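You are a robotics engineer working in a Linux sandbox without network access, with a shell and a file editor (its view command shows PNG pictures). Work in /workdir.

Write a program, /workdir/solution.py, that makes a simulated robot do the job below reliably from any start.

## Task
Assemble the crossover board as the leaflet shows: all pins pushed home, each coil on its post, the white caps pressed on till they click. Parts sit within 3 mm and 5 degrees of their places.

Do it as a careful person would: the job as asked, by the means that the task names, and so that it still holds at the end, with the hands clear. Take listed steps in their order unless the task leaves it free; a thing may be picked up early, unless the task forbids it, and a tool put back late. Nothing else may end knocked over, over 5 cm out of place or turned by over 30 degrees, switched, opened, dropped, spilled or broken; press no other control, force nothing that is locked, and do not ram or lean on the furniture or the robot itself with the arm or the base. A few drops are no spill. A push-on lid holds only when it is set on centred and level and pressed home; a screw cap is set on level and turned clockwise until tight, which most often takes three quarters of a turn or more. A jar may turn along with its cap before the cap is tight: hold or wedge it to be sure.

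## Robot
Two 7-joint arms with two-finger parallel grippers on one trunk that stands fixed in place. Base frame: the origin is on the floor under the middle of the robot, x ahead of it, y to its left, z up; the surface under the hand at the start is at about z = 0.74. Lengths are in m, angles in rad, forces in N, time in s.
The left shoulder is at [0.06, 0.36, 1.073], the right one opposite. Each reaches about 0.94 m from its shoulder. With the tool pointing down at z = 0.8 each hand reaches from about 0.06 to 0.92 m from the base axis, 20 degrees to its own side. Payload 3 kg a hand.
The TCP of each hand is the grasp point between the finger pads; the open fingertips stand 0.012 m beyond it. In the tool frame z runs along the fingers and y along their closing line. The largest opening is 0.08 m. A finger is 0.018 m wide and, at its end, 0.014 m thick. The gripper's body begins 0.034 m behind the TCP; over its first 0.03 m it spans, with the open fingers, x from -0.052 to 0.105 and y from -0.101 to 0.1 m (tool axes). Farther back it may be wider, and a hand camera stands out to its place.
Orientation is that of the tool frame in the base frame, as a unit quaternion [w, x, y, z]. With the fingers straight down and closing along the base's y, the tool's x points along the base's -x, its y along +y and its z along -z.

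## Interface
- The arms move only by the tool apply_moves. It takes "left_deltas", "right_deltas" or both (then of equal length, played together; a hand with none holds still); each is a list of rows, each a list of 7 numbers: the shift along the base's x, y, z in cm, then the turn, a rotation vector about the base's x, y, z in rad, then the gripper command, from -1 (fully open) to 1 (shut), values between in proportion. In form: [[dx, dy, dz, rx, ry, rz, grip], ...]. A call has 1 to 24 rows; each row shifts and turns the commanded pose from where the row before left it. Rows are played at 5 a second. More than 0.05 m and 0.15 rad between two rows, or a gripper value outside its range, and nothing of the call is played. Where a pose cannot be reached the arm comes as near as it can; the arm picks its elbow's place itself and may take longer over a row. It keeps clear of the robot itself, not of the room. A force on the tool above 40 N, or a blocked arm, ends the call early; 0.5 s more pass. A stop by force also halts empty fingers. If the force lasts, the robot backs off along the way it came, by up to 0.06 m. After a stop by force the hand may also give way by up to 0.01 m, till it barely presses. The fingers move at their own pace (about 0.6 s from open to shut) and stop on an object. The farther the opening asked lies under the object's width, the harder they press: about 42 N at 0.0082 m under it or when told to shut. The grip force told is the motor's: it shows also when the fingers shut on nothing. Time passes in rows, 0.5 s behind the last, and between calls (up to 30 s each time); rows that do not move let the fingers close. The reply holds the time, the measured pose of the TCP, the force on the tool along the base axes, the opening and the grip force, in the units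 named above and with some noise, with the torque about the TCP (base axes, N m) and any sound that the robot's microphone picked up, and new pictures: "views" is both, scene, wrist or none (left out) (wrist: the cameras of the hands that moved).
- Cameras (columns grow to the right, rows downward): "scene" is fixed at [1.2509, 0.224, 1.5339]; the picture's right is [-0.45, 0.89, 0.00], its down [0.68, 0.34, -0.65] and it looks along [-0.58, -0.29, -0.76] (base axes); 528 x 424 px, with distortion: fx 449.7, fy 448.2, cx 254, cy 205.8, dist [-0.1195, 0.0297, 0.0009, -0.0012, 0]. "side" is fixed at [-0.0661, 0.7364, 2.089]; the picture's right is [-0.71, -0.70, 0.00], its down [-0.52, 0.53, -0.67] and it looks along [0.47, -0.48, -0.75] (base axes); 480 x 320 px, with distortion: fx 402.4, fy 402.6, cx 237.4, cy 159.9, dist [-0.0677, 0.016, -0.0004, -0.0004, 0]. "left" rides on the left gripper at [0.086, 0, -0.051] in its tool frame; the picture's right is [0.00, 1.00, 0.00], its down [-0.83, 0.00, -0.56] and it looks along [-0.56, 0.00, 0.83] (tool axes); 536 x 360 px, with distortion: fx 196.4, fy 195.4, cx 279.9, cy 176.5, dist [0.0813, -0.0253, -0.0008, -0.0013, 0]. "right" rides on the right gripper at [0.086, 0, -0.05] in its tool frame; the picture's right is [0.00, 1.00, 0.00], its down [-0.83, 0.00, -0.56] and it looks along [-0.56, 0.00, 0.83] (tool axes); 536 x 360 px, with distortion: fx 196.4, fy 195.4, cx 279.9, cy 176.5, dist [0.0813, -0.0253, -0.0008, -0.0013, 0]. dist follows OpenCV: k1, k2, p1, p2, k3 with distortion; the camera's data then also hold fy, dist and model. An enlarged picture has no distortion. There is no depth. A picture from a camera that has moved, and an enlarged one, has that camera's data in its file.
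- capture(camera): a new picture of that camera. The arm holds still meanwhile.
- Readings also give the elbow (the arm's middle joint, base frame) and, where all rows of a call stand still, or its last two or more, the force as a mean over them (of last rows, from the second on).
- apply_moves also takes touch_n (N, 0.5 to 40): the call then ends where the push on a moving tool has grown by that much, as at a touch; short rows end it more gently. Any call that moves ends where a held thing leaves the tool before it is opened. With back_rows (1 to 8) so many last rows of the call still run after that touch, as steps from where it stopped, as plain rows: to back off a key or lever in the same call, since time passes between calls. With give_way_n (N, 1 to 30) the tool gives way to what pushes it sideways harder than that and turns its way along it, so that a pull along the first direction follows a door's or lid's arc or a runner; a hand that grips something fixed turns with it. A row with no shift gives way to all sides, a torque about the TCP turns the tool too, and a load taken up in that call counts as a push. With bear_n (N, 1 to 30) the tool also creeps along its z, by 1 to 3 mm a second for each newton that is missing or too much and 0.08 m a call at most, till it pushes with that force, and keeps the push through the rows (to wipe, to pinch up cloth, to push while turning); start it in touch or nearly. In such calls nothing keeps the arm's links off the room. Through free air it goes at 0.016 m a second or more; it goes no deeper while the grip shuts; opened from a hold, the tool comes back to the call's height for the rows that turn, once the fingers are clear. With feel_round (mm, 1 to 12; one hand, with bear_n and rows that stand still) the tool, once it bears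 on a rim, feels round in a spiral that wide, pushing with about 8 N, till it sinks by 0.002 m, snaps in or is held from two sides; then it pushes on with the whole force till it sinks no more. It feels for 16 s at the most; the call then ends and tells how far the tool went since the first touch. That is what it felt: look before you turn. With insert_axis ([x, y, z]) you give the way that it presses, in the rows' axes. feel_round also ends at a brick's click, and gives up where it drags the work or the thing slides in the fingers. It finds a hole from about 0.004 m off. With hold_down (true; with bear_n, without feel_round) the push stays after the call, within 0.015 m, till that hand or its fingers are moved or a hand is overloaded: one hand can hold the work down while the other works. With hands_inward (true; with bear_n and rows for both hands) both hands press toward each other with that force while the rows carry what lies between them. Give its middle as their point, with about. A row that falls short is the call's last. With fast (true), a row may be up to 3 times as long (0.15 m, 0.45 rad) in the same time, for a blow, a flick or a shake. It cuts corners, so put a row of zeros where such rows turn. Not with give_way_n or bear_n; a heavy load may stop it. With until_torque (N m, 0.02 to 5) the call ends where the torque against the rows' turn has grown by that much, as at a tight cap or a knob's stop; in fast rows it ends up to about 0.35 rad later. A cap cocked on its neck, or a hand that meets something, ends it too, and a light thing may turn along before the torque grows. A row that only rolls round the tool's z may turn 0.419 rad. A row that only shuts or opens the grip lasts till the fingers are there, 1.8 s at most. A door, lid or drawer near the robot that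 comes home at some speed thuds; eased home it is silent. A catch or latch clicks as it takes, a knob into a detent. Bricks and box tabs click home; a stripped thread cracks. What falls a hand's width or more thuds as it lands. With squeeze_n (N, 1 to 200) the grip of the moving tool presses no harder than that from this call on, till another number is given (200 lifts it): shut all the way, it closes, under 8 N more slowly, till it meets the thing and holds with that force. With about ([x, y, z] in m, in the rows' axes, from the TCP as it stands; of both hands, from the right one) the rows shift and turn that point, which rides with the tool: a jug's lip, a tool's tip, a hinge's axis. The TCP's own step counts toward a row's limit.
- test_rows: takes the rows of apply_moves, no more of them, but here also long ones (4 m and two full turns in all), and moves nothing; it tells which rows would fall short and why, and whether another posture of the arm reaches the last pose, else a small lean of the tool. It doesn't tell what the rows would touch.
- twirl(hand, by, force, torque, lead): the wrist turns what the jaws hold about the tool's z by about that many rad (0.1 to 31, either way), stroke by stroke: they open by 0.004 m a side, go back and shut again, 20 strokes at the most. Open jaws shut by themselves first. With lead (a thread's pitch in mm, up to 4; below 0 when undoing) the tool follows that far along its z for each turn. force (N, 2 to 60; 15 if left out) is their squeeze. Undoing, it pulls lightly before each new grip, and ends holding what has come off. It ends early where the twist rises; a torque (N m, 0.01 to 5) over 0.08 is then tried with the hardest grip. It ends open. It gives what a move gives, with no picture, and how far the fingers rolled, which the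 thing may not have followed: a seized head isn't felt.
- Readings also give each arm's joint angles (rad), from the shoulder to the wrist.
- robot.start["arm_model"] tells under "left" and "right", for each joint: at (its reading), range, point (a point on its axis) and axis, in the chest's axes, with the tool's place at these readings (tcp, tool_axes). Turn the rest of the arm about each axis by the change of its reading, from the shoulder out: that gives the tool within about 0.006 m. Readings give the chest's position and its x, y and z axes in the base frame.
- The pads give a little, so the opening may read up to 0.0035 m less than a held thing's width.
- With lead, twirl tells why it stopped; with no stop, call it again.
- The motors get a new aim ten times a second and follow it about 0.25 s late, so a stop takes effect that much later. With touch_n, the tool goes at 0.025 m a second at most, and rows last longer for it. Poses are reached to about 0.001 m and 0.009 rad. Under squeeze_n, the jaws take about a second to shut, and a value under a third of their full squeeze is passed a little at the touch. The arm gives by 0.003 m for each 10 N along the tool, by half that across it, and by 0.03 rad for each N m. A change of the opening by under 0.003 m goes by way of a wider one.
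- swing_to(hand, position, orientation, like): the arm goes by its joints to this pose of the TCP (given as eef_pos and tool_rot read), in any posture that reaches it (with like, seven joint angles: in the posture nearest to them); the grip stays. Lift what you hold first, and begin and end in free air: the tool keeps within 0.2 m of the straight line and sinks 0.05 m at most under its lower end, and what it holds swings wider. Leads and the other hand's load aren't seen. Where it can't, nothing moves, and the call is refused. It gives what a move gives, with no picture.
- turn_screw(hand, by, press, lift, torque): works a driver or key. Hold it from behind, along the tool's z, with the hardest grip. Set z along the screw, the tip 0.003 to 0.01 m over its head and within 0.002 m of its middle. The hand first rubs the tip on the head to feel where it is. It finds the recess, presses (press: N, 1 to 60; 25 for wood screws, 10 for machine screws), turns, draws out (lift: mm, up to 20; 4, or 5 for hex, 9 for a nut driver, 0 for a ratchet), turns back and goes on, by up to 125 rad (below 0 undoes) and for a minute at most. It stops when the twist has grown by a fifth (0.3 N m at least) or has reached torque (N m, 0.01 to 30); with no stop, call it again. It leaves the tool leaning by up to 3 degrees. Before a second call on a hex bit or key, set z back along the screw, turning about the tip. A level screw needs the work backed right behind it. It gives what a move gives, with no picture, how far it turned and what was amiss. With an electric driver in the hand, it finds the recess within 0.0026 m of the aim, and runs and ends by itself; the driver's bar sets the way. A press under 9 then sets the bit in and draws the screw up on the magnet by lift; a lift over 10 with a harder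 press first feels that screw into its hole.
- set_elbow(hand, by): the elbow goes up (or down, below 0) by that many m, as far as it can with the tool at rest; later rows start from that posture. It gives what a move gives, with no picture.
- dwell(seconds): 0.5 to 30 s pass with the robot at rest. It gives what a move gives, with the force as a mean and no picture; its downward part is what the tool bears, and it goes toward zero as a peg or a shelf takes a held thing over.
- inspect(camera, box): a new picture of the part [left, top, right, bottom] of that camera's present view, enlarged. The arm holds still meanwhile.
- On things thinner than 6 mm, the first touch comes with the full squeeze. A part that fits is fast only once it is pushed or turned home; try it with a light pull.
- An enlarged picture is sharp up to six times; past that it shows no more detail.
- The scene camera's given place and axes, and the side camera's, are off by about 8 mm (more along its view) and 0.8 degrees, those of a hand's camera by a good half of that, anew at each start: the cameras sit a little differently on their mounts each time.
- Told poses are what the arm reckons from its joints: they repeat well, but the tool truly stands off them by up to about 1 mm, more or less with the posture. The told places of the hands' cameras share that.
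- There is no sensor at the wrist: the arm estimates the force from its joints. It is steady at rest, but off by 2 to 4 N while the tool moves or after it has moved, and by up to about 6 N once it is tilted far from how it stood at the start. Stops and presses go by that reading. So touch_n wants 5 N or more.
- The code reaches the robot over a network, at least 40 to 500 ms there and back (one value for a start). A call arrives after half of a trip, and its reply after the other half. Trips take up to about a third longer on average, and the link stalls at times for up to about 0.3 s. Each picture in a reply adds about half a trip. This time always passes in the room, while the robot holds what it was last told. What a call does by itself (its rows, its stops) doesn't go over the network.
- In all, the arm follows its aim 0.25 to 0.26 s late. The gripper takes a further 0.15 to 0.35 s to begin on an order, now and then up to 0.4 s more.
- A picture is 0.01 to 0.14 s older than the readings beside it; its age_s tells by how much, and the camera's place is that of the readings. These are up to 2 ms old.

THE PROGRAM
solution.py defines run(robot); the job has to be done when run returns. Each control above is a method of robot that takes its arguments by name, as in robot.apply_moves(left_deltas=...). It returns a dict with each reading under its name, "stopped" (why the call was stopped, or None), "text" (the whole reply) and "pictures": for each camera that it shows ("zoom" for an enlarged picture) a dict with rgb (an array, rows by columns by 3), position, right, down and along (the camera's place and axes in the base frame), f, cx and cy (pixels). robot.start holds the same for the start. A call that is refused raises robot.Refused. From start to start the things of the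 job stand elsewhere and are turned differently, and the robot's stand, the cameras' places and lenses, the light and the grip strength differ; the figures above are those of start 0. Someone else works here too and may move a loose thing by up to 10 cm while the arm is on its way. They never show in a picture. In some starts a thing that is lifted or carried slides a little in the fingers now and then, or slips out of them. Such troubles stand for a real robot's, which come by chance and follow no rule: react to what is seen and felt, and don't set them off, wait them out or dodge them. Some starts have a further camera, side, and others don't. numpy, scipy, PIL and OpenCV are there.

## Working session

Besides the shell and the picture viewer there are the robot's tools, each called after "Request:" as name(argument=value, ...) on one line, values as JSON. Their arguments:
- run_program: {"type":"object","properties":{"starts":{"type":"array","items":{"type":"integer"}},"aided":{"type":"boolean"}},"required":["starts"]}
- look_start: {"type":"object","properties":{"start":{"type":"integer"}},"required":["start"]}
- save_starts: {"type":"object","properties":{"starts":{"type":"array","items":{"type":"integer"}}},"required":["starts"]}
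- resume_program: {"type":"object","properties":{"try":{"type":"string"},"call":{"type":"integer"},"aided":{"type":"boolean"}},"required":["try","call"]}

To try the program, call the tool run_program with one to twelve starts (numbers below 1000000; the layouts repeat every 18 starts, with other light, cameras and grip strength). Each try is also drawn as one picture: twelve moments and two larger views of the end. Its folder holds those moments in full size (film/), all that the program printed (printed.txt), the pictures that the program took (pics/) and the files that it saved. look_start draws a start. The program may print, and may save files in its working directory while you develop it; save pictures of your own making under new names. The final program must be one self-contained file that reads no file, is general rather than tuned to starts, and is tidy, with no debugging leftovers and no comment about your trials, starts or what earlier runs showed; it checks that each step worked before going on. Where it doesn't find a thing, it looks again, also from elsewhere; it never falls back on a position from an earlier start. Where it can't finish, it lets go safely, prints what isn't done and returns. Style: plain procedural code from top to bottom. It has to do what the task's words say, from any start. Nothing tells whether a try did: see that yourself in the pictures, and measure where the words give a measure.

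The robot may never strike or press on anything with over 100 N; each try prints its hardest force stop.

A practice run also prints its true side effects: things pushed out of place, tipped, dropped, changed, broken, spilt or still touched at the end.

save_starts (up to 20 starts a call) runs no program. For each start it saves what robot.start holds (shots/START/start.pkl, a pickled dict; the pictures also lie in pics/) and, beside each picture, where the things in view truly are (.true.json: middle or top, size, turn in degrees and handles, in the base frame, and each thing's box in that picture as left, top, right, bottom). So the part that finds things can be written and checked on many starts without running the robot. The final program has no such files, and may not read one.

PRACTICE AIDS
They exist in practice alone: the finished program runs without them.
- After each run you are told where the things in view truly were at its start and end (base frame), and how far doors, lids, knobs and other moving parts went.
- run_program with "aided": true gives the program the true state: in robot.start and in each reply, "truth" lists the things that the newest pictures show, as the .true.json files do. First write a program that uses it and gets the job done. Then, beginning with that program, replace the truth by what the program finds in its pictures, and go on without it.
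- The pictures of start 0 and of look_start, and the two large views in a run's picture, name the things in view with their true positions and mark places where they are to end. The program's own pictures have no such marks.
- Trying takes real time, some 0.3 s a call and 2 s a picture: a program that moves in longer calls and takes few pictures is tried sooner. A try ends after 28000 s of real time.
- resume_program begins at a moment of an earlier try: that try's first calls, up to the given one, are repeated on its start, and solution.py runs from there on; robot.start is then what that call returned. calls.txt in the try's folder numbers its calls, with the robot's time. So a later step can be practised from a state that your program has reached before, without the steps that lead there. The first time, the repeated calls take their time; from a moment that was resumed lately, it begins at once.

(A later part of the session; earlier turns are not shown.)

```bash
cd /workdir && cat new/d_board.py new/e_find.py
```

```text
# ---------------------------------------------------------------- the board and the cameras' mounts

def hole_scores(picture, centre, half, cell):
    """How much each place near centre looks like a dark hole in a light pad, on the green or in glare."""
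    n = int(round(0.0040 / cell))
    r = np.hypot(*np.meshgrid(np.arange(-n, n + 1), np.arange(-n, n + 1))) * cell
    blur = max(0.0003, 0.8 * pixel_size(picture, centre)) / cell
    flat, places = plan_view(picture, picture["rgb"][..., 0], centre, np.asarray(half) + n * cell, cell)
    scores = []
    for ground in (-0.6, 0.6):
        pad = cv2.GaussianBlur(np.select([r < 0.0018, r < 0.0034], [-1.0, 1.0], ground).astype(np.float32), (0, 0), blur)
        clear = cv2.matchTemplate(flat, pad, cv2.TM_CCOEFF) > 3 * np.abs(pad - pad.mean()).sum()
        scores.append(cv2.matchTemplate(flat, pad, cv2.TM_CCOEFF_NORMED) * clear)
    return np.maximum(*scores), places[n:-n, n:-n]


def find_hole(picture, near, radius):
    """The pixel of the hole within radius of near, or None."""
    cell = 0.0002
    scores, places = hole_scores(picture, near, radius, cell)
    i, j = np.unravel_index(scores.argmax(), scores.shape)
    if scores[i, j] < 0.55 or not (0 < i < scores.shape[0] - 1 and 0 < j < scores.shape[1] - 1):
        return None
    peak = [(a - c) / (2 * (a + c - 2 * b) - 1e-9) for a, b, c in (scores[i - 1:i + 2, j], scores[i, j - 1:j + 2])]
    return project(picture, places[i, j] + cell * np.array([*peak, 0.0]))


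def match_holes(picture, centre, half):
    """Find the board's pattern among the holes near centre; returns which holes are seen and their pixels."""
    scores, places = hole_scores(picture, centre, half, 0.0006)
    peaks = (scores == cv2.dilate(scores, np.ones((9, 9)))) & (scores > 0.5)
    spots = places[peaks][np.argsort(-scores[peaks])[:60]]
    seen, pattern = spots @ [1, 1j, 0], HOLES @ [1, 1j, 0]
    best = np.zeros(len(HOLES), bool), None
    for a, b in [(0, 5), (1, 4), (7, 11), (6, 10), (0, 8), (3, 14), (2, 11)]:
        stretch = (seen[None] - seen[:, None]) / (pattern[b] - pattern[a])
        for i, j in np.argwhere((np.abs(np.abs(stretch) - 1) < 0.08) & (np.abs(np.angle(stretch)) < 0.8)):
            gaps = np.abs(seen[i] + stretch[i, j] * (pattern - pattern[a])[:, None] - seen)
            if (gaps.min(1) < 0.0025).sum() > best[0].sum():
                best = gaps.min(1) < 0.0025, gaps.argmin(1)
    return (HOLES[best[0]], project(picture, spots[best[1][best[0]]])) if best[0].sum() >= 10 else None



def find_board(hand):
    """The board's rough pose."""
    for x, y, yaw in [(0.73, 0.0, 0.0), (0.70, 0.0, -0.6), (0.62, 0.12, 0.0), (0.62, -0.12, 0.0), (0.78, 0.1, -0.3)]:
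        centre = np.array([x, y * SIDE[hand], TABLE + BOARD_RISE])
        picture = look_from(hand, hand_axes(yaw * SIDE[hand]), 0.27, centre, (0.10, 0.17))
        match = match_holes(picture, centre, (0.15, 0.22))
        if match:
            holes, seen = match[0], cast(picture, match[1], centre[2])
            axes = turn("z", np.angle(np.vdot((holes - holes.mean(0)) @ [1, 1j, 0], seen @ [1, 1j, 0])))
            return frame(seen.mean(0) - axes @ holes.mean(0), axes)
    raise Failed("the board was not found")


def solve_mount(hand, board, views):
    """Solve for the camera's mount and the board's pose from views of (picture, holes, pixels)."""
    def misses(x):
        pose = frame(x[6:9], turn("z", x[9]))
        return np.concatenate([(project(picture, apply(pose, holes), picture["told"] @ nudge(x)) - pixels).ravel()
                               for picture, holes, pixels in views])
    guess = np.r_[state[hand]["mount"], board[:3, 3], heading(board)]
    fit = least_squares(misses, guess, loss="soft_l1", f_scale=0.5, x_scale=0.001)
    state[hand]["mount"] = fit.x[:6]
    debug("mount", hand, [len(v[1]) for v in views], np.round(fit.x * 1000, 2), np.median(np.abs(fit.fun)).round(2))
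    return frame(fit.x[6:9], turn("z", fit.x[9])), np.median(np.abs(fit.fun))


def calibrate(hand, board):
    """Look at the holes from several sides, to learn how the camera sits and where this arm finds the board."""
    centre, views = apply(board, HOLES.mean(0)), []
    for yaw, lean, roll in [(-30, -12, 0), (0, 15, 15), (0, 0, -20), (45, -12, 0), (90, -12, 0), (90, 12, -10),
                            (60, -20, 10), (20, -20, 0), (-45, 0, 10), (0, -5, 0)]:
        axes = hand_axes(*np.radians([-yaw * SIDE[hand], lean, -roll * SIDE[hand]]))
        picture = look_from(hand, board[:3, :3] @ axes, 0.20, centre, (0.04, 0.125))
        match = match_holes(picture, centre, (0.09, 0.15))
        views += [(picture, *match)] if match else []
        if len(views) == 6:
            break
    if len(views) < 4:
        raise Failed(f"the {hand} camera did not see enough of the board's holes")
    board, miss = solve_mount(hand, board, views)
    for k, (picture, holes, pixels) in enumerate(views):
        finer = [find_hole(picture, hole, 0.002) for hole in apply(board, holes)]
        views[k] = picture, holes, np.array([old if new is None else new for old, new in zip(pixels, finer)])
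    state[hand]["board"], miss = solve_mount(hand, board, views)
    if miss > 1.0:
        raise Failed(f"the {hand} camera's views of the board do not agree")


# ---------------------------------------------------------------- finding the loose parts

def needed(kind):
    return sum(STEPS[step][0] == kind for step in STEPS if step not in state["done"])


def forget(*things):
    state["loose"] = [other for other in state["loose"] if not any(other is thing for thing in things)]


def on_block(point):
    return "block" in state and within(state["block"], np.array(SIZE["kitting block"][:2]) / 2, point)


def block_top(hand):
    return table(hand) + SIZE["kitting block"][2]


def in_groove(point):
    across = apply(np.linalg.inv(state["block"]), point)[1] if on_block(point) else np.inf
    return np.abs(across - np.array(GROOVES)).min() < 0.004


def stood(position, yaw):
    """An upright pose with that yaw or its opposite, whichever is nearer to the way the board's slots run."""
    return frame(position, turn("z", yaw % np.pi))


def spot_block(picture):
    hand, kind = picture["hand"], "kitting block"
    for blob in sorted(blobs(picture, kind), key=lambda blob: cv2.contourArea(blob[:, :2].copy()))[-1:]:
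        place = cast(picture, blob_middle(blob), table(hand))
        fits = [fit_blobs(kind, stood(place, yaw), [(picture, blob)], STANDING) for yaw in (0.0, 0.8, 1.6, 2.4)]
        pose, miss = min(fits, key=lambda fit: fit[1])
        debug("block", np.round(pose[:2, 3], 4), np.degrees(heading(pose)).round(1), round(miss * 1000, 1))
        if miss < 0.004:
            pose, _ = fit_edges(kind, pose, [picture], STANDING, 0.004)
            state["block"] = stood(pose[:3, 3], heading(pose))


def spot_leaflet(picture, centre, half):
    """Note where the leaflet's foot is and how far it reaches to this hand's side."""
    hand = picture["hand"]
    white, places = plan_view(picture, colour_mask(picture, "cap"), centre, half, CELL)
    white[places[..., 0] < state[hand]["board"][0, 3] + HOLDER[0] + 0.005] = 0
    for operation, radius in ((cv2.MORPH_OPEN, 0.002), (cv2.MORPH_CLOSE, 0.008), (cv2.MORPH_OPEN, 0.014)):
        white = cv2.morphologyEx(white, operation, disc(radius / CELL))
    if white.any():
        x, y, _ = places[white > 0].T
        state[hand]["leaflet"] = x.min(), SIDE[hand] * (SIDE[hand] * y[x < x.min() + 0.03]).max()
        debug("leaflet", hand, np.round(state[hand]["leaflet"], 3))


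def could_be(picture, kind, blob):
    """Whether the blob is about as large as the part could look."""
    size = np.array(cv2.minAreaRect(blob[:, :2].copy())[1]) * pixel_size(picture, cast(picture, blob_middle(blob), TABLE + 0.02))
    return size.min() > 0.4 * min(SIZE[kind]) and 0.45 * max(SIZE[kind]) < size.max() < max(SIZE[kind]) + 0.07


def known_things(hand, things):
    """The kind and pose of all that is fixed, and of those of the things that are known for sure."""
    return fixed_things(hand) + [(thing["kind"], thing["pose"]) for thing in things if thing["sure"]]


def covered(picture, blob, known):
    """Whether the blob's middle lies on one of the known things."""
    column, row = blob_middle(blob).astype(int)
    return fill(picture, [apply(pose, corners(kind)) for kind, pose in known])[row, column] > 0


def sight(picture, kind, guess, radius):
    """Look for an upright part round the guess; returns the thing, with how sure that is."""
    top = raised(guess, SIZE[kind][2] - SLICE)
    pose, share = max(fit_standing(kind, guess, picture, radius), fit_standing(kind + " top", top, picture, radius),
                      key=lambda fit: fit[1])
    pose, place = at_height(pose, guess[2, 3]), pose[:3, 3]
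    steady = in_groove(place) if kind in PITCH else not within(state[picture["hand"]]["board"], HOLDER, place)
    sure = share if steady and share > 0.65 else 0.0
    return {"kind": kind, "pose": pose if sure else guess, "sure": sure, "share": share}


def standing_at(picture, kind, blob):
    """The pose of an upright part that would be seen at the blob."""
    hand, height = picture["hand"], SIZE[kind][2]
    ground = block_top(hand) if on_block(cast(picture, blob_middle(blob), block_top(hand) + height / 2)) else table(hand)
    place = cast(picture, blob_middle(blob), ground + 0.6 * height) - 0.6 * height * UP
    return stood(place, heading(state["block"]) if "block" in state else np.pi / 2)


def take_stock(picture, centre, half):
    """Renew what is known of the loose things round centre; returns those that are in the picture."""
    hand = picture["hand"]
    foot, end = state[hand].get("leaflet", (np.inf, 0.0))
    before = [thing for thing in state["loose"] if within(frame(centre), half, thing["pose"][:3, 3])]
    forget(*before)
    things = [sight(picture, thing["kind"], thing["pose"], 0.004) for thing in before
              if thing["sure"] and tilt(thing["pose"]) < 0.01]
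    things = [thing for thing in things if thing["sure"] > 0.8]
    known = known_things(hand, things + state["loose"])
    sights = [(sight(picture, kind, standing_at(picture, kind, blob), 0.01), blob)
              for kind in filter(needed, SIZE) for blob in blobs(picture, kind, known) if could_be(picture, kind, blob)]
    for thing, blob in sorted(sights, key=lambda pair: (-pair[0]["sure"], -pair[0]["share"])):
        kind, place = thing["kind"], thing["pose"][:3, 3]
        if covered(picture, blob, known_things(hand, things)):
            thing["sure"] = 0.0
        found = sum(other["kind"] == kind and other["sure"] > 0 for other in state["loose"] + things)
        missing = found < needed(kind) and all("gain" in state[side] for side in SIDE)
        on_leaflet = place[0] > foot and SIDE[hand] * (end - place[1]) > -0.03
        if (thing["sure"] or missing) and within(frame(centre), half, place) and not on_leaflet:
            things.append(thing)
    state["loose"] += things
    debug_things(picture, things)
    return things


def survey(hand):
    """Look down on this hand's side of the table."""
    centre, half = np.array([0.73, 0.23 if hand == "left" else -0.27, table(hand)]), (0.24, 0.19)
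    make_way(hand)
    state[hand]["opening"] = 0.004
    picture = look_from(hand, hand_axes(-SIDE[hand] * np.pi / 2, -0.42), 0.33, centre, half)
    if "gain" not in state[hand]:
        balance_colours(picture)
        spot_leaflet(picture, centre, half)
    spot_block(picture)
    return take_stock(picture, centre, half)


def scout(hand, place):
    """Look down on the table round the place."""
    centre = np.array([place[0], place[1], table(hand)])
    make_way(hand)
    state[hand]["opening"] = 0.004
    picture = look_from(hand, hand_axes(bearing(hand, centre), -0.3), 0.27, centre, 0.13)
    if "block" not in state:
        spot_block(picture)
    return take_stock(picture, centre, 0.13)


def mark_contrast(picture, kind, pose):
    """How plainly the picture shows the part's underside (its pins, or a cap's hollow) where the pose has it."""
    view = camera_pose(picture)[:3, 3] - pose[:3, 3]
    facing = -view @ pose[:3, 2] / np.linalg.norm(view)
    if facing < (0.25 if kind == "cap" else -0.3):
        return None
    if kind == "cap":
        marks, aside = apply(pose, [[0.0, 0.0, 0.0]]), 0.0075
    else:
        marks, aside = apply(pose, np.vstack([pins(kind) * [1, 1, share] for share in (0.55, 0.7, 0.85)])), 0.0022
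    across = np.cross(view, pose[:3, 2])
    across *= aside / np.linalg.norm(across)
    shade = sample(tones(picture), project(picture, marks[:, None] + np.outer([-1, 0, 1], across)))
    return np.linalg.norm(shade[:, [0, 2]] - shade[:, 1:2], axis=2).min(1).mean()


def right_way_round(kind, pose, pictures):
    """Of the poses with the same silhouette, the one that has the part's underside where it is seen."""
    flipped = pose @ frame(SIZE[kind][2] * UP, turn("x", np.pi))
    ends = sorted([pose, flipped], key=tilt)
    if kind in COILS:
        return ends[0]
    rolls = np.radians(np.arange(0, 180, 4)) if is_round(kind) and kind in PITCH else [0.0]
    trials = [end @ frame(np.zeros(3), turn("z", roll)) for end in ends for roll in rolls]
    seen = [[c for c in (mark_contrast(picture, kind, trial) for picture in pictures) if c is not None] for trial in trials]
    unseen = 0.28 if tilt(ends[0]) < 0.1 and in_groove(ends[0][:3, 3]) else 0.14
    scores = [np.mean(contrasts) if contrasts else unseen for contrasts in seen]
    debug("ends", kind, np.round([max(scores[:len(rolls)]), max(scores[len(rolls):])], 3), np.round([tilt(e) for e in ends], 2))
    return trials[int(np.argmax(scores))]


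def fit_anyhow(kind, centre, pictures, views):
    """Fit the part on each of its faces and at a slant, from its blobs on; returns the best pose and its share."""
    fits = []
    for tip in [np.eye(3), turn("x", np.pi / 2), turn("y", np.pi / 2)][:2 if is_round(kind) else 3]:
        guesses = [frame(centre, turn("z", yaw) @ tip) @ frame(-SIZE[kind][2] / 2 * UP) for yaw in (0.0, 0.8, 1.6, 2.4)]
        for freedom, bonus in ((LEVEL, 0.08), (ANYHOW, 0.0)):
            pose, _ = min((fit_blobs(kind, guess, views, freedom) for guess in guesses), key=lambda fit: fit[1])
            pose = best_shift(kind, pose, pictures, 0.0012, *[(way, -0.005, 0.005) for way in np.eye(3)])
            fits.append((*fit_edges(kind, pose, pictures, freedom), bonus))
    return max(fits, key=lambda fit: fit[1] + fit[2])[:2]


def examine(hand, thing):
    """Look at the thing closely from three sides to learn how it lies; returns whether it is that kind of part."""
    kind, centre = thing["kind"], middle(thing["kind"], thing["pose"])
    known, pictures, views = known_things(hand, [other for other in state["loose"] if other is not thing]), [], []
    for swing in (0.3, -0.9, 1.5):
        axes = hand_axes(bearing(hand, centre) - SIDE[hand] * swing, 0.1)
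        picture = look_from(hand, axes, 0.14, centre - 0.02 * UP, max(SIZE[kind]) / 2 + 0.02, 0.04)
        pictures.append(picture)
        near = [blob for blob in blobs(picture, kind, known) if could_be(picture, kind, blob)]
        if near:
            views.append((picture, min(near, key=lambda blob: apart(blob_middle(blob), project(picture, centre)))))
    if len(views) < 2:
        return False
    pose, share = fit_anyhow(kind, centre, pictures, views)
    pose = right_way_round(kind, pose, pictures)
    if tilt(pose) < 0.1:
        yaw = heading(state["block"]) if is_round(kind) and on_block(centre) else heading(pose)
        pose = stood(middle(kind, pose) - SIZE[kind][2] / 2 * UP, yaw)
    ground = heights(hand, 0.0, thing)[tuple(cells(middle(kind, pose)))]
    if abs(ground - lowest(kind, pose)) < 0.0025:
        pose = raised(pose, ground - lowest(kind, pose))
    debug_examined(pictures, kind, pose, share)
    if share > 0.55:
        thing.update(pose=pose, sure=share)
    return share > 0.55


def find(kind, last_seen):
    """A loose part of this kind: near where it was last seen, else on its own side, else anywhere in reach."""
    own = "right" if kind in PITCH else "left"
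    searches = [(own, None), (own, (0.72, 0.0)), (OTHER[own], None), (own, (0.58, 0.0)), (OTHER[own], (0.72, 0.0))]
    searches += [(hand, (x, y * SIDE[hand])) for hand in (own, OTHER[own]) for x in (0.62, 0.84) for y in (0.2, 0.42)]
    if last_seen is not None:
        searches.insert(0, (own if last_seen[1] * SIDE[own] > -0.06 else OTHER[own], last_seen))
    for hand, place in searches:
        things = [thing for thing in (survey(hand) if place is None else scout(hand, place)) if thing["kind"] == kind]
        origin = SHOULDER[hand] if last_seen is None else last_seen
        for thing in sorted(things, key=lambda thing: (last_seen is None and not thing["sure"],
                                                       apart(thing["pose"][:3, 3], origin) - 0.1 * thing["share"])):
            if (thing["sure"] and last_seen is None) or examine(hand, thing):
                forget(*[other for other in state["loose"] if not other["sure"] and COLOUR[other["kind"]] == COLOUR[kind]])
                return thing
            if not thing["sure"]:
                forget(thing)
    raise Failed(f"no {kind} was found")
```

```bash
cd /workdir && cat new/f_plan.py new/g_work.py new/x_drop.py new/z_dbg.py
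```

```text
# ---------------------------------------------------------------- choosing a grip and a goal

LEANS = np.radians(np.arange(-54, 46, 3))
PAD = np.array([[x, 0.0, z] for x in np.arange(-8, 9, 2) for z in np.arange(-5, 12, 2)]) / 1000
PICK_PLAY, RELEASE_PLAY = 0.010, 0.008        # by how much the fingers stand wider than the part
HANDY = np.array([0.59, -0.03])               # in front of the board, where both hands reach with ease


def grips(kind, pose, lengthwise):
    """The tool poses that grip the part across its width or its length, with a cost for each."""
    length, width, height = SIZE[kind]
    if is_round(kind):
        angles = np.arctan2(-pose[2, 0], pose[2, 1]) + np.radians(np.arange(0, 360, 15))
    else:
        angles = np.radians([0, 180] if lengthwise else [90, 270])
    centre = middle(kind, pose)
    sideways = [0.0] if is_round(kind) and tilt(pose) < 0.1 else np.arange(-5, 6) * 0.003
    lean, along, up = (axis.ravel() for axis in np.meshgrid(LEANS, sideways, [0.0, 0.003, 0.006, 0.010]))
    tips = lowest(kind, pose) - centre[2] + 0.0025 + 0.012 * np.cos(lean) + 0.009 * np.abs(np.sin(lean))
    local = np.tile(np.eye(4), (len(lean), 1, 1))
    local[:, :3, :3], local[:, 0, 3], local[:, 2, 3] = turn("y", -lean[:, None]) @ DOWN, along, tips + up
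    poses, costs = [np.zeros((0, 4, 4))], [np.zeros(0)]
    for angle in angles:
        x, y, z = pose[:3, :3] @ [np.cos(angle), np.sin(angle), 0]
        if abs(z) < 0.3:
            poses.append(frame(centre, turn("z", np.arctan2(-x, y)) @ turn("x", np.arcsin(z))) @ local)
            costs.append(1.5 * np.abs(lean) + 40 * np.abs(along) + 80 * up + 5 * abs(z))
    poses, costs = np.concatenate(poses), np.concatenate(costs)
    inside = np.linalg.inv(pose @ frame(height / 2 * UP)) @ poses
    pads = np.abs(PAD @ inside[:, :3, :3].transpose(0, 2, 1) + inside[:, None, :3, 3])
    face = [0.003, 0.003, height / 2] if is_round(kind) else [length / 2, width / 2, height / 2]
    hold = (pads <= face).all(2).sum(1)
    deepest = ((apply(pose, corners(kind)) - poses[:, None, :3, 3]) * poses[:, None, :3, 2]).sum(2).min(1)
    good = (hold >= 7) & (deepest > -0.031)
    return poses[good], costs[good] + 15 / hold[good]


def span(kind, grip):
    """The part's width between the fingers; grip is the tool's pose in the part's frame."""
    return SIZE[kind][0 if abs(grip[0, 1]) > 0.7 else 1]


def feasible(hand, poses):
    """Whether the arm can take these poses without standing far out to its side."""
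    twists, outboard = twist(hand, poses), SIDE[hand] * (wrist(poses) - SHOULDER[hand])[..., 1]
    return reaches(hand, poses) & (twists > -1.8) & (twists < 3.3) & (outboard < 0.12) & (np.abs(poses[..., 2, 1]) < 0.3)


def spun(pose, angles):
    """The pose turned about the vertical through its origin by each of the angles."""
    return np.array([frame(pose[:3, 3], turn("z", angle) @ pose[:3, :3]) for angle in angles])


def seat_goals(hand, thing, step):
    """Each goal is a choice of poses for the part, and by how much it may still be tipped when let go."""
    return [(spun(seat(hand, step), [0.0] if thing["kind"] in PITCH else np.radians(np.arange(0, 360, 15))), 0.0)]


def free_spots(hand, thing, spots, level):
    """The best few of the spots where the part has room on that level."""
    at = cells(spots)
    ground = heights(hand, max(SIZE[thing["kind"]]) / 2 + 0.008, thing)
    free = spots[(ground[at[:, 0], at[:, 1]] < level + 0.002) & (apart(spots.T, thing["pose"][:3, 3]) > 0.02)]
    return [np.r_[spot[:2], level] for spot in sorted(free, key=lambda spot: apart(spot, HANDY))[:14]]


def table_spots(hand, thing):
    spots = np.array([[x, y, 0.0] for x in np.arange(0.57, 0.80, 0.03) for y in np.arange(-0.43, 0.43, 0.05)])
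    return free_spots(hand, thing, spots, table(hand))


def standing_goals(hand, thing, step):
    """Places where the part can stand: the block's grooves for one with pins, else the table."""
    if thing["kind"] not in PITCH:
        return [(spun(frame(spot), np.radians(np.arange(0, 360, 15))), 0.35) for spot in table_spots(hand, thing)]
    if "block" not in state:
        return []
    spots = apply(state["block"], [[x, y, 0.0] for x in (-0.04, 0.0, 0.04) for y in GROOVES])
    return [(spun(frame(spot, state["block"][:3, :3]), [0.0] if tilt(thing["pose"]) < 0.1 else [0.0, np.pi]), 0.2)
            for spot in free_spots(hand, thing, spots, block_top(hand))]


def lying_goals(hand, thing, step):
    """Places where the part can lie with its top toward the robot, which lets a leaning hand stand it up."""
    kind, pose = thing["kind"], thing["pose"]
    level = np.arctan2(-pose[2, 0], pose[2, 1]) if is_round(kind) else 0.0
    goals = []
    for spot in table_spots(hand, thing) if tilt(pose) > 0.5 else []:
        axes = [turn("z", bearing(hand, spot) - SIDE[hand] * swing) @ turn("y", -np.pi / 2) @ turn("z", roll - level)
                for swing in (-0.5, -0.25) for roll in (np.pi / 2, -np.pi / 2)]
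        goals.append((np.array([frame(spot + SIZE[kind][1] / 2 * UP, a) @ frame(-SIZE[kind][2] / 2 * UP) for a in axes]), 0.5))
    return goals


def choose(hand, thing, goals, lengthwise):
    """The cheapest grip that takes the thing to the first goal it can, as a list of (cost, hand, grip, goal)."""
    kind, part = thing["kind"], thing["pose"]
    width, ground = SIZE[kind][0 if lengthwise else 1], heights(hand, 0.002, thing)
    picks, costs = grips(kind, part, lengthwise)
    good = feasible(hand, picks)
    good[good] = headroom(ground, picks[good], hand_points(width + PICK_PLAY)) > 0.0015
    picks, costs = picks[good], costs[good]
    cramped = headroom(heights(hand, 0.007, thing), picks, hand_points(width + PICK_PLAY)) < 0
    costs = costs + 0.2 * cramped + 0.08 * (twist(hand, picks) - 0.6) ** 2
    holds, tests = np.linalg.inv(picks) @ part, 0
    for poses, slack in goals if len(picks) else []:
        tips = np.array([0.0] if slack == 0 or tilt(part) < 0.1 else [0.0, slack / 2, slack, -slack / 2, -slack])
        tipped = np.repeat(holds[:, None], len(tips), 1)
        tipped[..., :3, :3] = turn("y", tips[:, None]) @ tipped[..., :3, :3]
        ends = (poses @ np.linalg.inv(tipped)[:, :, None]).reshape(-1, 4, 4)
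        which, tip, _ = np.unravel_index(np.arange(len(ends)), (len(picks), len(tips), len(poses)))
        lean = np.arccos(np.clip(-ends[:, 2, 2], -1, 1))
        total = costs[which] + 1.5 * lean + 2 * np.abs(tips[tip]) + 0.08 * (twist(hand, ends) - 0.6) ** 2
        order = np.flatnonzero(feasible(hand, ends) & (lean < (0.96 if slack else 0.5)))
        order = order[np.argsort(total[order])][:3000]
        order = order[headroom(ground, ends[order], hand_points(width + RELEASE_PLAY)) > 0.0015]
        while len(order) and tests < 12:
            pick, end, hold = picks[which[order[0]]], ends[order[0]], holds[which[order[0]]]
            if can_follow(hand, route(hand, tool(hand), pick) + [pick] + route(hand, pick, end) + [end]):
                goal = raised(end @ hold, lowest(kind, poses[0]) - lowest(kind, end @ hold))
                return [(total[order[0]], hand, np.linalg.inv(hold), goal)]
            unlike = [np.abs(trial[:, :3, :3] - tried[:3, :3]).max((1, 2)) > 0.08
                      for trial, tried in ((picks[which[order]], pick), (ends[order], end))]
            order, tests = order[unlike[0] | unlike[1]], tests + 1
            if tests % 3 == 0:
                break
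    return []


def plan(step, thing):
    """How to bring the thing home, or else nearer to that; returns the hand, the grip, the goal and if it is home."""
    nearer = "right" if thing["pose"][1, 3] < 0 else "left"
    for goals in (seat_goals, standing_goals, lying_goals):
        choices = []
        for hand in (nearer, OTHER[nearer]):
            for lengthwise in (False,) if is_round(thing["kind"]) else (False, True):
                if all(cost > 2.0 for cost, *_ in choices):
                    choices += choose(hand, thing, goals(hand, thing, step), lengthwise)
        if choices:
            _, hand, grip, goal = min(choices, key=lambda choice: choice[0])
            debug_plan(hand, thing, grip, goal, choices)
            return hand, grip, goal, goals is seat_goals
    raise Failed(f"there is no way to grip the {thing['kind']} where it is")


# ---------------------------------------------------------------- picking and placing

def holding(hand):
    return state[hand]["opening"] == 0 and state[hand]["gap"] > 0.005


def surroundings(kind, pose, margin, below=0.0):
    """Points round the part, for a picture that is to show it with a margin."""
    return (apply(pose, corners(kind))[:, None] + around([0, 0, -margin - below], margin, 2 * margin + below)).reshape(-1, 3)


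def take_load(hand, kind, pose):
    """Note that the hand holds the part, which is at this pose now and may slide down yet."""
    body, inverse = apply(pose, np.vstack([corners(kind), pins(kind)])), np.linalg.inv(tool(hand))
    state[hand].update(hold=inverse @ pose, load=apply(inverse, np.vstack([body, body - 0.6 * SIZE[kind][2] * UP])))


def check_hold(hand, kind, picture):
    """Measure how far the part has slid in the fingers."""
    pose, closing = tool(hand) @ state[hand]["hold"], tool(hand)[:3, 1]
    pose = best_shift(kind, pose, [picture], 0.0007, (closing, -0.0014, 0.0014), (UP, -SIZE[kind][2], 0.008))
    pose, share = fit_edges(kind, pose, [picture], np.array([[*(0.002 * closing), 0, 0, 0], ANYHOW[2]]), 0.0015)
    debug_hold(hand, kind, picture, pose, share)
    if share > 0.4:
        take_load(hand, kind, pose)


def let_go(hand, width):
    set_fingers(hand, width + RELEASE_PLAY)
    state[hand]["load"] = np.zeros((0, 3))
    rise(hand)


def pick(hand, thing, grip):
    """Grip the thing and lift it; returns whether the hand has it."""
    arm, kind = state[hand], thing["kind"]
    width = span(kind, grip)
    make_way(hand)
    arm["opening"] = min(width + PICK_PLAY, OPEN)
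    if not travel(hand, raised(thing["pose"] @ grip, 0.045), within=0.003):
        return False
    pose, share = fit_standing(kind, thing["pose"], look(hand, surroundings(kind, thing["pose"], 0.01)), 0.006)
    debug_near(hand, kind, thing["pose"], pose, share)
    if share < 0.55:
        return False
    thing["pose"] = pose
    if not arrive(hand, raised(pose @ grip, 0.04), pose @ grip, step=0.005, touch_n=8):
        rise(hand)
        return False
    set_fingers(hand, 0.0)
    if abs(arm["gap"] - width + 0.001) > 0.004:
        let_go(hand, max(arm["gap"], width))
        return False
    hold = np.linalg.inv(grip)
    hold[[0, 2], 3] = apply(np.linalg.inv(tool(hand)), pose[:3, 3])[[0, 2]]
    take_load(hand, kind, tool(hand) @ hold)
    forget(thing)
    rise(hand)
    return holding(hand)


def on_holes(picture, kind, goal):
    """The goal, shifted to where the picture shows the part's holes."""
    holes = apply(goal, pins(kind) * [1, 1, 0])
    pixels = [find_hole(picture, hole, 0.0025) for hole in holes]
    offsets = [cast(picture, pixel, hole[2]) - hole for pixel, hole in zip(pixels, holes) if pixel is not None]
    debug("holes", np.round(np.array(offsets) * 1000, 2).tolist())
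    return frame(np.mean(offsets, axis=0)) @ goal if offsets else goal


def lower(hand, target, depth):
    """Let the part down by touch, feeling for the way in if it stops depth short; returns how far it is short."""
    above = at_height(target, max(tool(hand)[2, 3], target[2, 3] + depth + 0.003))
    if arrive(hand, above, raised(target, depth + 0.003), step=0.005, touch_n=8):
        move(hand, raised(target, -0.02), step=0.003, rest=0, touch_n=6)
    short = tool(hand)[2, 3] - target[2, 3]
    debug("touch", round(short * 1000, 1), state["snapped"])
    if depth and holding(hand) and not state["snapped"] and abs(short - depth) < 0.003:
        play(hand, [np.zeros(6)] * 3, bear_n=12, feel_round=4, insert_axis=[0, 0, -1])
        debug("felt", np.round((tool(hand) - target)[:3, 3] * 1000, 1), state["snapped"])
    return tool(hand)[2, 3] - target[2, 3]


def press(hand, by, force):
    """Push down till the force is reached, and take the load off again."""
    aim = tool(hand)[2, 3] - by
    if shift(hand, -by * UP, 0.002, touch_n=force):
        shift(hand, (tool(hand)[2, 3] - aim) * UP, 0.01)


def press_home(hand, kind, goal, short):
    """Press the part, which has found its way in, the rest of the way; returns how far it stays short."""
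    if kind not in COILS or short > 0.001:
        press(hand, max(short, 0) + 0.009, 10 if kind in COILS else 20)
    if kind not in COILS and not state["snapped"]:
        press(hand, 0.025, 30)
    if not state["snapped"]:
        check_hold(hand, kind, look(hand, surroundings(kind, goal, 0.008)))
    return (tool(hand) @ state[hand]["hold"] - goal)[2, 3]


def deliver(hand, kind, goal, home):
    """Set the held part into the goal, and press if that is its home; returns how far it is short, or None if not in."""
    arm, gripped = state[hand], state[hand]["hold"]
    upright = tilt(goal) < 0.3
    depth = PIN if kind in PITCH and upright else 0.0 if not home else 0.008 if kind == "cap" else SIZE["post"][2]
    blind = is_round(kind) and kind in PITCH and upright
    holes = home and kind in PITCH
    for swing in (0.0, 0.1, -0.1, 0.2, -0.2) if blind else (0.0, 0.0, 0.0):
        aim = spun(goal, [swing])[0]
        if not move(hand, *route(hand, tool(hand), aim @ np.linalg.inv(arm["hold"]))) or not holding(hand):
            return None
        shown = surroundings(kind, tool(hand) @ arm["hold"], 0.004, 0.6 * SIZE[kind][2])
        picture = look(hand, np.vstack([shown, around(goal[:3, 3], 0.026)]) if holes else shown)
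        check_hold(hand, kind, picture)
        if home and np.linalg.norm((arm["hold"] - gripped)[:3, 3]) > 0.006:
            return None
        if holes:
            aim = spun(on_holes(picture, kind, goal), [swing])[0]
        short = lower(hand, aim @ np.linalg.inv(arm["hold"]), depth)
        if home and holding(hand) and not state["snapped"] and short < depth - 0.003:
            short = press_home(hand, kind, goal, short)
            debug("pressed", round(short * 1000, 1), state["snapped"])
        if state["snapped"] or holding(hand) and short < max(depth - 0.003, 0.003):
            return short
        rise(hand)
    return None


def put_down(hand, width):
    """Set whatever the hand holds on what is under it, and let go."""
    if holding(hand):
        move(hand, at_height(tool(hand), table(hand) + 0.012), step=0.005, rest=0, touch_n=6)
    let_go(hand, width)


def is_home(step, thing):
    """Whether the thing is a coil that sits on its post."""
    off = np.abs((thing["pose"] - seat("left", step))[:3, 3]).max()
    return thing["kind"] in COILS and tilt(thing["pose"]) < 0.1 and off < 0.004


def do_step(step):
    """Move a part of the step's kind, as often as it takes, till it is home."""
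    kind, last_seen = STEPS[step][0], None
    for _ in range(14):
        thing = find(kind, last_seen)
        if is_home(step, thing):
            forget(thing)
            return
        hand, grip, goal, home = plan(step, thing)
        last_seen, state["snapped"] = thing["pose"][:3, 3], False
        if not pick(hand, thing, grip):
            if state[hand]["opening"] == 0:
                let_go(hand, span(kind, grip))
            continue
        short = deliver(hand, kind, goal, home)
        if short is None and holding(hand) and deliver(hand, kind, thing["pose"], False) is None:
            put_down(hand, span(kind, grip))
        else:
            let_go(hand, span(kind, grip))
        last_seen = tool(hand)[:3, 3]
        if home and short is not None and (short < 0.003 if kind in COILS else state["snapped"]):
            return
    raise Failed(f"the {kind} would not go home")


def run(robot):
    state.clear()
    state.update(robot=robot, left={}, right={}, done=[], loose=[], snapped=False)
    note(robot.start)
    for hand in SIDE:
        lens = robot.start["pictures"].get(hand) or robot.capture(camera=hand)["pictures"][hand]
        state[hand].update(aim=tool(hand)[:3, :3], opening=OPEN, mount=np.zeros(6), load=np.zeros((0, 3)), lens=lens)
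    try:
        make_way("left")
        calibrate("left", find_board("left"))
        survey("left")
        make_way("right")
        calibrate("right", state["left"]["board"])
        for step in STEPS:
            debug("STEP", step)
            do_step(step)
            state["done"].append(step)
    except (Failed, robot.Refused) as trouble:
        print(f"Stopped: {trouble}. Not done: {', '.join(step for step in STEPS if step not in state['done'])}.")
    for hand in SIDE:
        if state[hand]["opening"] == 0:
            put_down(hand, state[hand]["gap"])
        park(hand)


# ---- fault injection for practice
_deliver = deliver
_DROPS = {}
def deliver(hand, kind, goal, home):
    if not _DROPS:
        rng = np.random.default_rng(int(abs(state["robot"].start["pictures"]["left"]["f"]) * 1000) + int(state["robot"].start["pictures"]["left"]["rgb"].sum()) % 100000)
        names = list(STEPS)
        for k in rng.choice(len(names), 3, replace=False): _DROPS[names[k]] = rng.uniform(0.0, 1.0)
        debug("DROPS", {k: round(v, 2) for k, v in _DROPS.items()})
    step = list(STEPS)[len(state["done"])]
    if home and _DROPS.get(step) is not None:
        way = route(hand, tool(hand), goal @ np.linalg.inv(state[hand]["hold"]))
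        row = stride(way[0], way[-1]) * _DROPS[step]; _DROPS[step] = None
        move(hand, way[0], frame(way[0][:3, 3] + row[:3], nudge(row)[:3, :3] @ way[0][:3, :3]), rest=0)
        debug("DROP", step, np.round(tool(hand)[:3, 3], 3))
        set_fingers(hand, state[hand]["gap"] + 0.004); set_fingers(hand, 0.0)
        return None
    return _deliver(hand, kind, goal, home)


# ---- debugging hooks (not part of the final file)
import pickle as _pickle, time as _time, sys as _sys, traceback as _tb
_T0 = _time.time(); _LOG = []; _LINES = []; _N = [0]; _LAST = {}
np.set_printoptions(suppress=True, linewidth=200)
def debug(*a):
    _LINES.append(f"[{_N[0]}] " + " ".join(str(x) for x in a))
class _Spy:
    def __init__(s, robot): s._r = robot; s.start = robot.start; s.Refused = robot.Refused
    def __getattr__(s, name):
        def call(**kw):
            reply = getattr(s._r, name)(**kw); _N[0] += 1; _LAST["reply"] = reply
            if name == "apply_moves":
                hand = "left" if "left_deltas" in kw else "right"
                extra = [l for l in reply["text"].split("\n") if not l.startswith(("left", "right", "chest", "time", "truth")) or "reach" in l]
                opts = {k: v for k, v in kw.items() if "deltas" not in k}
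                _LINES.append(f"   . {_N[0]} t={reply['time']} w={_time.time()-_T0:.0f} {hand[0]} n={len(kw[hand+'_deltas'])} {opts or ''} {reply[hand+'_eef_pos']} F={reply[hand+'_contact_force']} gap={reply[hand+'_finger_gap']} elb={reply[hand+'_elbow'][1]:.2f} q6={reply[hand+'_joint angles'][5]:.2f} {' | '.join(extra)[:260]}")
                if reply["stopped"] and "touch_n" not in kw and "bear_n" not in kw: debug("STOP", reply["stopped"][:120])
                _LAST["time"] = reply["time"]
            if name == "set_elbow": _LINES.append(f"   . {_N[0]} t={reply['time']} ELBOW {kw['hand'][0]} {reply[kw['hand']+'_eef_pos']} {reply[kw['hand']+'_elbow']} {reply['stopped']}")
            if name == "test_rows" and "every row" not in reply["text"]: debug("test_rows", reply["text"][:200])
            return reply
        return call
_look = look
def look(hand, points):
    picture = _look(hand, points)
    f = _sys._getframe(1); tag = f.f_code.co_name
    if tag == "look_from": tag = f.f_back.f_code.co_name
    p = dict(picture); p["rgb"] = cv2.imencode(".png", picture["rgb"].astype(np.uint8))[1]
    t = _LAST["reply"].get("truth"); t = (t["things"] if isinstance(t, dict) else t) or []
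    keep = {k: v for k, v in state.items() if k in ("done", "block", "loose")}
    keep.update({h: {k: v for k, v in state[h].items() if k != "lens"} for h in SIDE})
    p.update(tag=tag, truth=t, call=_N[0], state=_pickle.dumps(keep), tool=tool(hand), gap=state[hand]["gap"], mount=state[hand]["mount"].copy(), board=state[hand].get("board"))
    _LOG.append(p); picture["truth"] = t; picture["i"] = len(_LOG) - 1; _LAST["picture"] = picture
    _LINES.append(f"   . {_N[0]} w={_time.time()-_T0:.0f} picture {len(_LOG)-1} {tag}")
    return picture
def _err(picture, kind, pose):
    c = apply(pose, [0, 0, (SIZE[kind][2] - (PIN if kind in PITCH else 0)) / 2])
    ts = [t for t in picture.get("truth") or [] if t["name"].replace("coil cap", "cap") == kind]
    if not ts: return ""
    t = min(ts, key=lambda t: np.linalg.norm(t["centre"] - c))
    return f"err={np.round((c - t['centre']) * 1000, 1)} true yaw {t['yaw']} tilt {t['tilt']}"
def debug_things(picture, things):
    debug("seen", f"p{picture.get('i')}", "; ".join(f"{t['kind'][:6]} {t['pose'][0,3]:.3f} {t['pose'][1,3]:.3f} q{t['share']:.2f}{'' if t['sure'] else '?'}" for t in things))
def debug_examined(pictures, kind, pose, share):
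    debug("examined", f"p{pictures[0].get('i')}", kind, np.round(middle(kind, pose), 4), "z", np.round(pose[:3, 2], 2), "x", np.round(pose[:3, 0], 2), f"q{share:.2f}", _err(pictures[-1], kind, pose))
def _yl(hand, p): return f"{np.round(p[:3, 3], 3)} tw{twist(hand, p):.2f} lean{np.degrees(np.arctan2(-p[2, 0], -p[2, 2])):.0f} roll{np.degrees(np.arcsin(p[2, 1])):.0f}"
def debug_plan(hand, thing, grip, goal, choices):
    debug("plan", hand, thing["kind"], _yl(hand, thing["pose"] @ grip), "->", _yl(hand, goal @ grip), f"tilt{np.degrees(tilt(goal)):.0f}", [round(float(c[0]), 1) for c in choices])
def debug_near(hand, kind, old, pose, share):
    debug("near", f"p{len(_LOG)-1}", np.round((pose - old)[:3, 3] * 1000, 1), f"{np.degrees(stride(old, pose)[5]):.1f}deg q{share:.2f}", _err(_LAST["picture"], kind, pose))
def debug_hold(hand, kind, picture, pose, share):
    old = tool(hand) @ state[hand]["hold"]; s = stride(old, pose); Y = tool(hand)[:3, 1]
    debug("hold", f"p{picture.get('i')}", np.round(np.array([s[:3] @ np.cross(Y, UP), s[:3] @ Y, s[2]]) * 1000, 1), f"{np.degrees(s[3:] @ Y):.1f}deg q{share:.2f} gap{state[hand]['gap']}", _err(picture, kind, pose))
_run = run
def run(robot):
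    try:
        _run(_Spy(robot))
    except Exception:
        debug("CRASH", _tb.format_exc()); print(_tb.format_exc()[-600:])
    finally:
        debug("END", _LAST.get("time"), len(state["done"]))
        _pickle.dump(_LOG, open("log.pkl", "wb")); open("trace.txt", "w").write("\n".join(_LINES) + "\n")
```

```bash
cd /workdir && cat ed.py off2.py t16.py t11.py sm.py vw.py; ls runs | head -50; ls runs | wc -l
```

```text
def rep(f,*pairs):
    f='/workdir/new/'+f; s=open(f).read()
    for a,b in zip(pairs[::2],pairs[1::2]):
        assert s.count(a)==1,(s.count(a),a)
        s=s.replace(a,b)
    open(f,'w').write(s)
def func(f,name,new):
    import re
    f='/workdir/new/'+f; s=open(f).read()
    m=re.search(r'^def '+name+r'\(.*?(?=\n\n\n|\Z)',s,re.S|re.M); assert m,name
    tail=s[m.end():]
    open(f,'w').write(s[:m.start()]+new.strip('\n')+(tail if tail else '\n'))
import lg, numpy as np, cv2, pickle, json, time, glob
import subprocess
F="new/a_head.py new/b_move.py new/c_see.py new/d_board.py new/e_find.py new/f_plan.py new/g_work.py new/z_dbg.py".split()
ns={}
exec(compile("".join(open(f).read() for f in F),'solution.py','exec'),ns)
globals().update({k:v for k,v in ns.items() if not k.startswith('__')})
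def flush():
    for l in ns['_LINES']: print(l)
    ns['_LINES'].clear()
def restore(p):
    st=pickle.loads(p['state']); state.clear(); state.update(st)
def fresh():
    state.clear(); state.update(done=[],loose=[],snapped=False)
    for h in SIDE: state[h]=dict(board=frame([0.745,-0.005,0.7535]),pose=frame([0.48,0.38*SIDE[h],0.98],DOWN),load=np.zeros((0,3)),opening=0.08,mount=np.zeros(6))
def draw(p,kind,pose,im=None,col=(255,0,255)):
    im=p['rgb'].copy() if im is None else im
    for x in rim(p,kind,pose)[1]: cv2.circle(im,(int(round(x[0])),int(round(x[1]))),1,col,-1)
    for x in project(p,apply(pose,pins(kind))): cv2.circle(im,(int(round(x[0])),int(round(x[1]))),3,(0,255,255),1)
    return im
def layout(n):
    fresh(); seen={}
    for f in glob.glob(f'shots/{n}/pics/*.true.json'):
        d=json.load(open(f))
        for t in (d if isinstance(d,list) else d['things']): seen[(t['name'],tuple(t['centre']))]=t
    for t in seen.values():
        k=t['name'].replace('coil cap','cap')
        if k in SIZE:
            pose=stood([*t['centre'][:2],t['foot_top_z'][1]-round(SIZE[k][2],3)],np.radians(t['yaw']))
            if k=='kitting block': state['block']=pose
            else: state['loose'].append(dict(kind=k,pose=pose,sure=1.0))
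# replay surveys / near looks / holds / examines of logged runs with the present code
from off2 import *
import sys,re
from t12 import err
from t15 import replay
mode=sys.argv[1]; dirs=sorted(sum([glob.glob('runs/'+a.replace('s','_start')) for a in sys.argv[2:]],[]))
R={}
def cerr(p,kind,pose):
    c=apply(pose,[0,0,(SIZE[kind][2]-(PIN if kind in PITCH else 0))/2]); ts=[x for x in p['truth'] if x['name'].replace('coil cap','cap')==kind]
    return min([(c-x['centre'])*1000 for x in ts]+[np.full(3,99.)],key=np.linalg.norm)
for d in dirs:
    L=lg.load(d)
    if mode=='survey':
        for p in L:
            if p['tag']!='survey': continue
            restore(p); h=p['hand']; c=np.array([0.73,0.23 if h=="left" else -0.27,table(h)])
            if 'gain' not in state[h]: balance_colours(p); spot_leaflet(p,c,(0.24,0.19))
            spot_block(p)
            for t in take_stock(p,c,(0.24,0.19)):
                if t['sure']: R.setdefault(t['kind'],[]).append([t['share'],err(p,t)])
                else: print(d,p['i'],t['kind'],round(t['share'],2),round(err(p,t)))
    if mode=='hold':
        for p in L:
            if p['tag']!='deliver': continue
            restore(p); h=p['hand']; kind=STEPS[list(STEPS)[len(state['done'])]][0]
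            ns['_LINES'].clear(); check_hold(h,kind,p); q=float(re.search(r'q([\d.]+)',ns['_LINES'][-1]).group(1))
            e=cerr(p,kind,p['tool']@state[h]['hold']); R.setdefault(kind,[]).append([q,*e])
            if abs(e[2])>2 or q<0.5: print(d,ns['_LINES'][-1])
    if mode=='examine':
        ii=[p['i'] for p in L if p['tag']=='examine'][::3]
        for i in ii:
            restore(L[i]); kind=STEPS[list(STEPS)[len(state['done'])]][0]; t0=time.time(); ns['_LINES'].clear()
            replay(L,i,kind); print(d[5:],' '.join(l[4:] for l in ns['_LINES']).replace(kind,''),round(time.time()-t0,1))
for k,v in R.items():
    v=np.array(v); print(f"{k:17s}",len(v),'min',v.min(0).round(2),'median',np.median(v,0).round(2),'max',v.max(0).round(2))
from off2 import *
import sys
ns['can_follow']=lambda h,p: True
for n in map(int,sys.argv[1:]):
    layout(n); print('== layout',n,len(state['loose']))
    for h in SIDE: state[h]['leaflet']=(0.862 if n in(8,12) else 0.90,0.25*SIDE[h])
    for step in STEPS:
        kind=STEPS[step][0]
        for k in range(4):
            c=[t for t in state['loose'] if t['kind']==kind]
            if not c: print('none',kind); break
            th=min(c,key=lambda t:apart(t['pose'][:3,3],SHOULDER['right' if kind in PITCH else 'left'])) if k==0 else th
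            t0=time.time()
            try: hand,grip,goal,home=plan(step,th)
            except Failed as e: print('FAIL',step,e); break
            l=ns['_LINES'].pop(); ns['_LINES'].clear()
            if not home or time.time()-t0>3 or len(sys.argv)==2: print(step,'HOME' if home else 'REST',l[9:],round(time.time()-t0,1))
            th['pose']=goal
            if home: state['loose']=[t for t in state['loose'] if t is not th]; break
        state['done'].append(step)
# sm.py RUN : one-line summaries of unusual events per start
import sys,glob,re
for d in sorted(glob.glob(f'runs/{int(sys.argv[1]):03d}_start*'),key=lambda d:int(d.split('start')[1])):
    ev=[];step='';plans=0
    for l in open(d+'/trace.txt'):
        if l.startswith('   .'): continue
        n,_,l=l.strip().partition(' '); 
        if l.startswith('STEP'): step=l[5:].replace('cap on the ','cap-').replace(' coil',''); plans=0
        elif l.startswith('plan'):
            plans+=1
            if plans>1: ev.append(f'{step}:plan{plans}')
        elif l.startswith('STOP'): ev.append(f'{step}:'+('LOST' if 'left the tool' in l else l[:70]))
        elif l.startswith('felt'): ev.append(f'{step}:'+re.sub(r' +',' ',l).replace('False','').replace('True','+'))
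        elif l.startswith('hold'):
            v=[float(x) for x in l.split('[')[1].split(']')[0].split()]; q=float(re.search(r'q([\d.]+)',l).group(1))
            if abs(v[2])>2 or q<0.45: ev.append(f'{step}:slid{v[2]:.0f}(q{q})')
        elif l.startswith('near'):
            q=float(re.search(r'q([\d.]+)',l).group(1))
            if q<0.7: ev.append(f'{step}:near q{q} '+l.split()[1])
        elif l.startswith('examined'): ev.append(f'{step}:exam '+l.split()[1]+' '+re.search(r' q([\d.]+)',l).group(1)+' z'+l.split(' z [')[1].split(']')[0].split()[2])
        elif l.startswith('DROP '): ev.append(f'{step}:DROP')
        elif l.startswith('test_rows'): ev.append('TR')
        elif l.startswith('CRASH'): ev.append('CRASH')
        elif l.startswith('END'): end=l
    s=' '.join(ev); print(d.split('start')[1],end,s[:int(sys.argv[2]) if len(sys.argv)>2 else 420])
# vw.py cols w run:idx,idx run:idx ...
import sys,lg,glob
ims=[];lab=[]
for a in sys.argv[3:]:
    r,ix=a.split(':'); L=lg.load(glob.glob('runs/'+r.replace('s','_start'))[0])
    for i in ix.split(','):
        b=[int(x) for x in i.split('-')]
        for p in L[b[0]:b[-1]+1]: ims.append(p['rgb']); lab.append(f"{r} {p['i']} {p['tag']}")
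lg.sheet(ims,lab,int(sys.argv[1]),int(sys.argv[2]))
002_start2
003_start0
004_start0
005_start0
006_start0
007_start1
007_start2
007_start3
007_start4
008_start10
008_start11
008_start12
008_start13
008_start14
008_start5
008_start6
008_start7
008_start8
008_start9
009_start100
009_start101
009_start102
009_start103
009_start104
009_start105
009_start106
009_start107
009_start108
009_start109
009_start110
009_start111
010_start0
011_start0
012_start0
012_start12
012_start8
013_start200
013_start201
013_start202
013_start203
013_start204
013_start205
013_start206
013_start207
013_start208
013_start209
014_start202
015_start202
016_start200
016_start202
58
```

```bash
cd /workdir && cat t12.py t15.py lg.py; time python3 t16.py survey '016s*' '013s*' 2>&1 | tail -50
```

```text
from off2 import *
CAL=['runs/006_start0']+[f'runs/008_start{s}' for s in (5,6,8,9,10,11,12)]
def err(p,t):
    c=middle(t['kind'],t['pose']); ts=[x for x in p['truth'] if x['name'].replace('coil cap','cap')==t['kind']]
    return min([apart(x['centre'],c) for x in ts]+[0.099])*1000
if __name__=='__main__':
  for d in CAL:
    L=lg.load(d); fresh(); print(d)
    for h in SIDE:
        o=[p for p in L if p['tag']=='overview' and p['hand']==h]
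        if not o: continue
        p=o[0]; state[h].update(mount=p['mount'],board=p['board'])
        c=np.array([0.73,0.28*SIDE[h],table(h)]); t0=time.time()
        balance_colours(p); spot_leaflet(p,c,(0.24,0.19)); spot_block(p); th=take_stock(p,c,(0.24,0.19))
        ns['_LINES'].pop(); l=' '.join(x[4:] for x in ns['_LINES']); ns['_LINES'].clear()
        tt=p['truth']; p['truth']=tt['things'] if isinstance(tt,dict) else tt
        print(' ',l,round(time.time()-t0,1),'|',' '.join(f"{t['kind'][:3]}{t['share']:.2f}{'' if t['sure'] else '?'}/{err(p,t):.0f}" for t in th))
from off2 import *
import sys
def replay(L,i,kind):
    P=L[i:i+3]; restore(P[0]); h=P[0]['hand']
    th=[t for t in state['loose'] if t['kind']==kind]
    c=cast(P[0],np.array([268,178]),0.765)
    th=min(th,key=lambda t:apart(t['pose'][:3,3],c))
    it=iter(P); ns['look_from']=lambda *a,**k: next(it)
    ok=examine(h,th); return P,th,ok
if __name__=='__main__':
    L=lg.load('runs/012_start0'); ims=[]
    for i in (144,42):
        P,th,ok=replay(L,i,'blue capacitor')
        ims+=[draw(p,'blue capacitor',th['pose']) for p in P]
    flush(); lg.sheet(ims,None,3,536)
import pickle,cv2,numpy as np,glob,sys
from PIL import Image, ImageDraw
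def load(d):
    if isinstance(d,int): d=glob.glob(f'/workdir/runs/{d:03d}_*')[0]
    L=pickle.load(open(d+'/log.pkl','rb'))
    for i,p in enumerate(L): p['rgb']=cv2.imdecode(p['rgb'],1).astype(np.float32); p['i']=i
    return L
def sheet(ims,labels=None,cols=4,w=400,out='/workdir/pics/m.png',rot=True):
    h=w*357//536; rows=(len(ims)+cols-1)//cols
    W=Image.new('RGB',(w*cols,h*rows))
    for s,a in enumerate(ims):
        im=Image.fromarray(np.clip(a,0,255).astype(np.uint8))
        if rot: im=im.rotate(180)
        k=min(w/im.width,h/im.height); im=im.resize((int(im.width*k),int(im.height*k)),Image.LANCZOS)
        if labels: ImageDraw.Draw(im).text((2,2),str(labels[s]),fill=(255,0,255))
        W.paste(im,((s%cols)*w,(s//cols)*h))
    W.save(out)
if __name__=='__main__':
    L=load(int(sys.argv[1])); sel=[]
    for a in sys.argv[2].split(','):
        if a[0].isdigit():
            b=[int(x) for x in a.split('-')]; sel+=L[b[0]:b[-1]+1]
        else: sel+=[p for p in L if p['tag'].startswith(a)]
    sheet([p['rgb'] for p in sel],[f"{p['i']} {p['tag']}" for p in sel],*[int(x) for x in sys.argv[3:5]])
runs/016_start200 26 white resistor 0.48 99
runs/016_start200 26 white resistor 0.34 99
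runs/016_start202 36 orange connector 0.44 99
runs/016_start202 36 orange connector 0.27 99
runs/016_start211 22 white resistor 0.21 24
runs/016_start211 25 white resistor 1.0 5
runs/016_start211 25 white resistor 0.46 99
runs/016_start214 20 green resistor 0.44 6
large coil        63 min [1.   0.16] median [1.   1.34] max [1.   3.55]
medium coil       37 min [0.98 0.41] median [1. 1.] max [1.   2.68]
small coil        50 min [0.96 0.21] median [1.   0.94] max [1.   2.29]
cap               264 min [0.9  0.23] median [1.   1.39] max [1.   3.39]
white resistor    78 min [0.98 0.18] median [1.   1.03] max [1.   3.36]
green resistor    40 min [0.96 0.21] median [0.99 1.5 ] max [1.   4.59]
yellow capacitor  170 min [0.89 0.42] median [1.   1.65] max [1.   3.95]
red capacitor     139 min [0.86 0.09] median [0.99 1.19] max [1.   3.11]
blue capacitor    124 min [0.86 0.06] median [0.98 1.18] max [1.   3.15]
orange connector  109 min [0.82 0.33] median [0.91 1.52] max [0.98 2.9 ]
real	2m28.621s
user	2m29.726s
sys	0m4.468s
```

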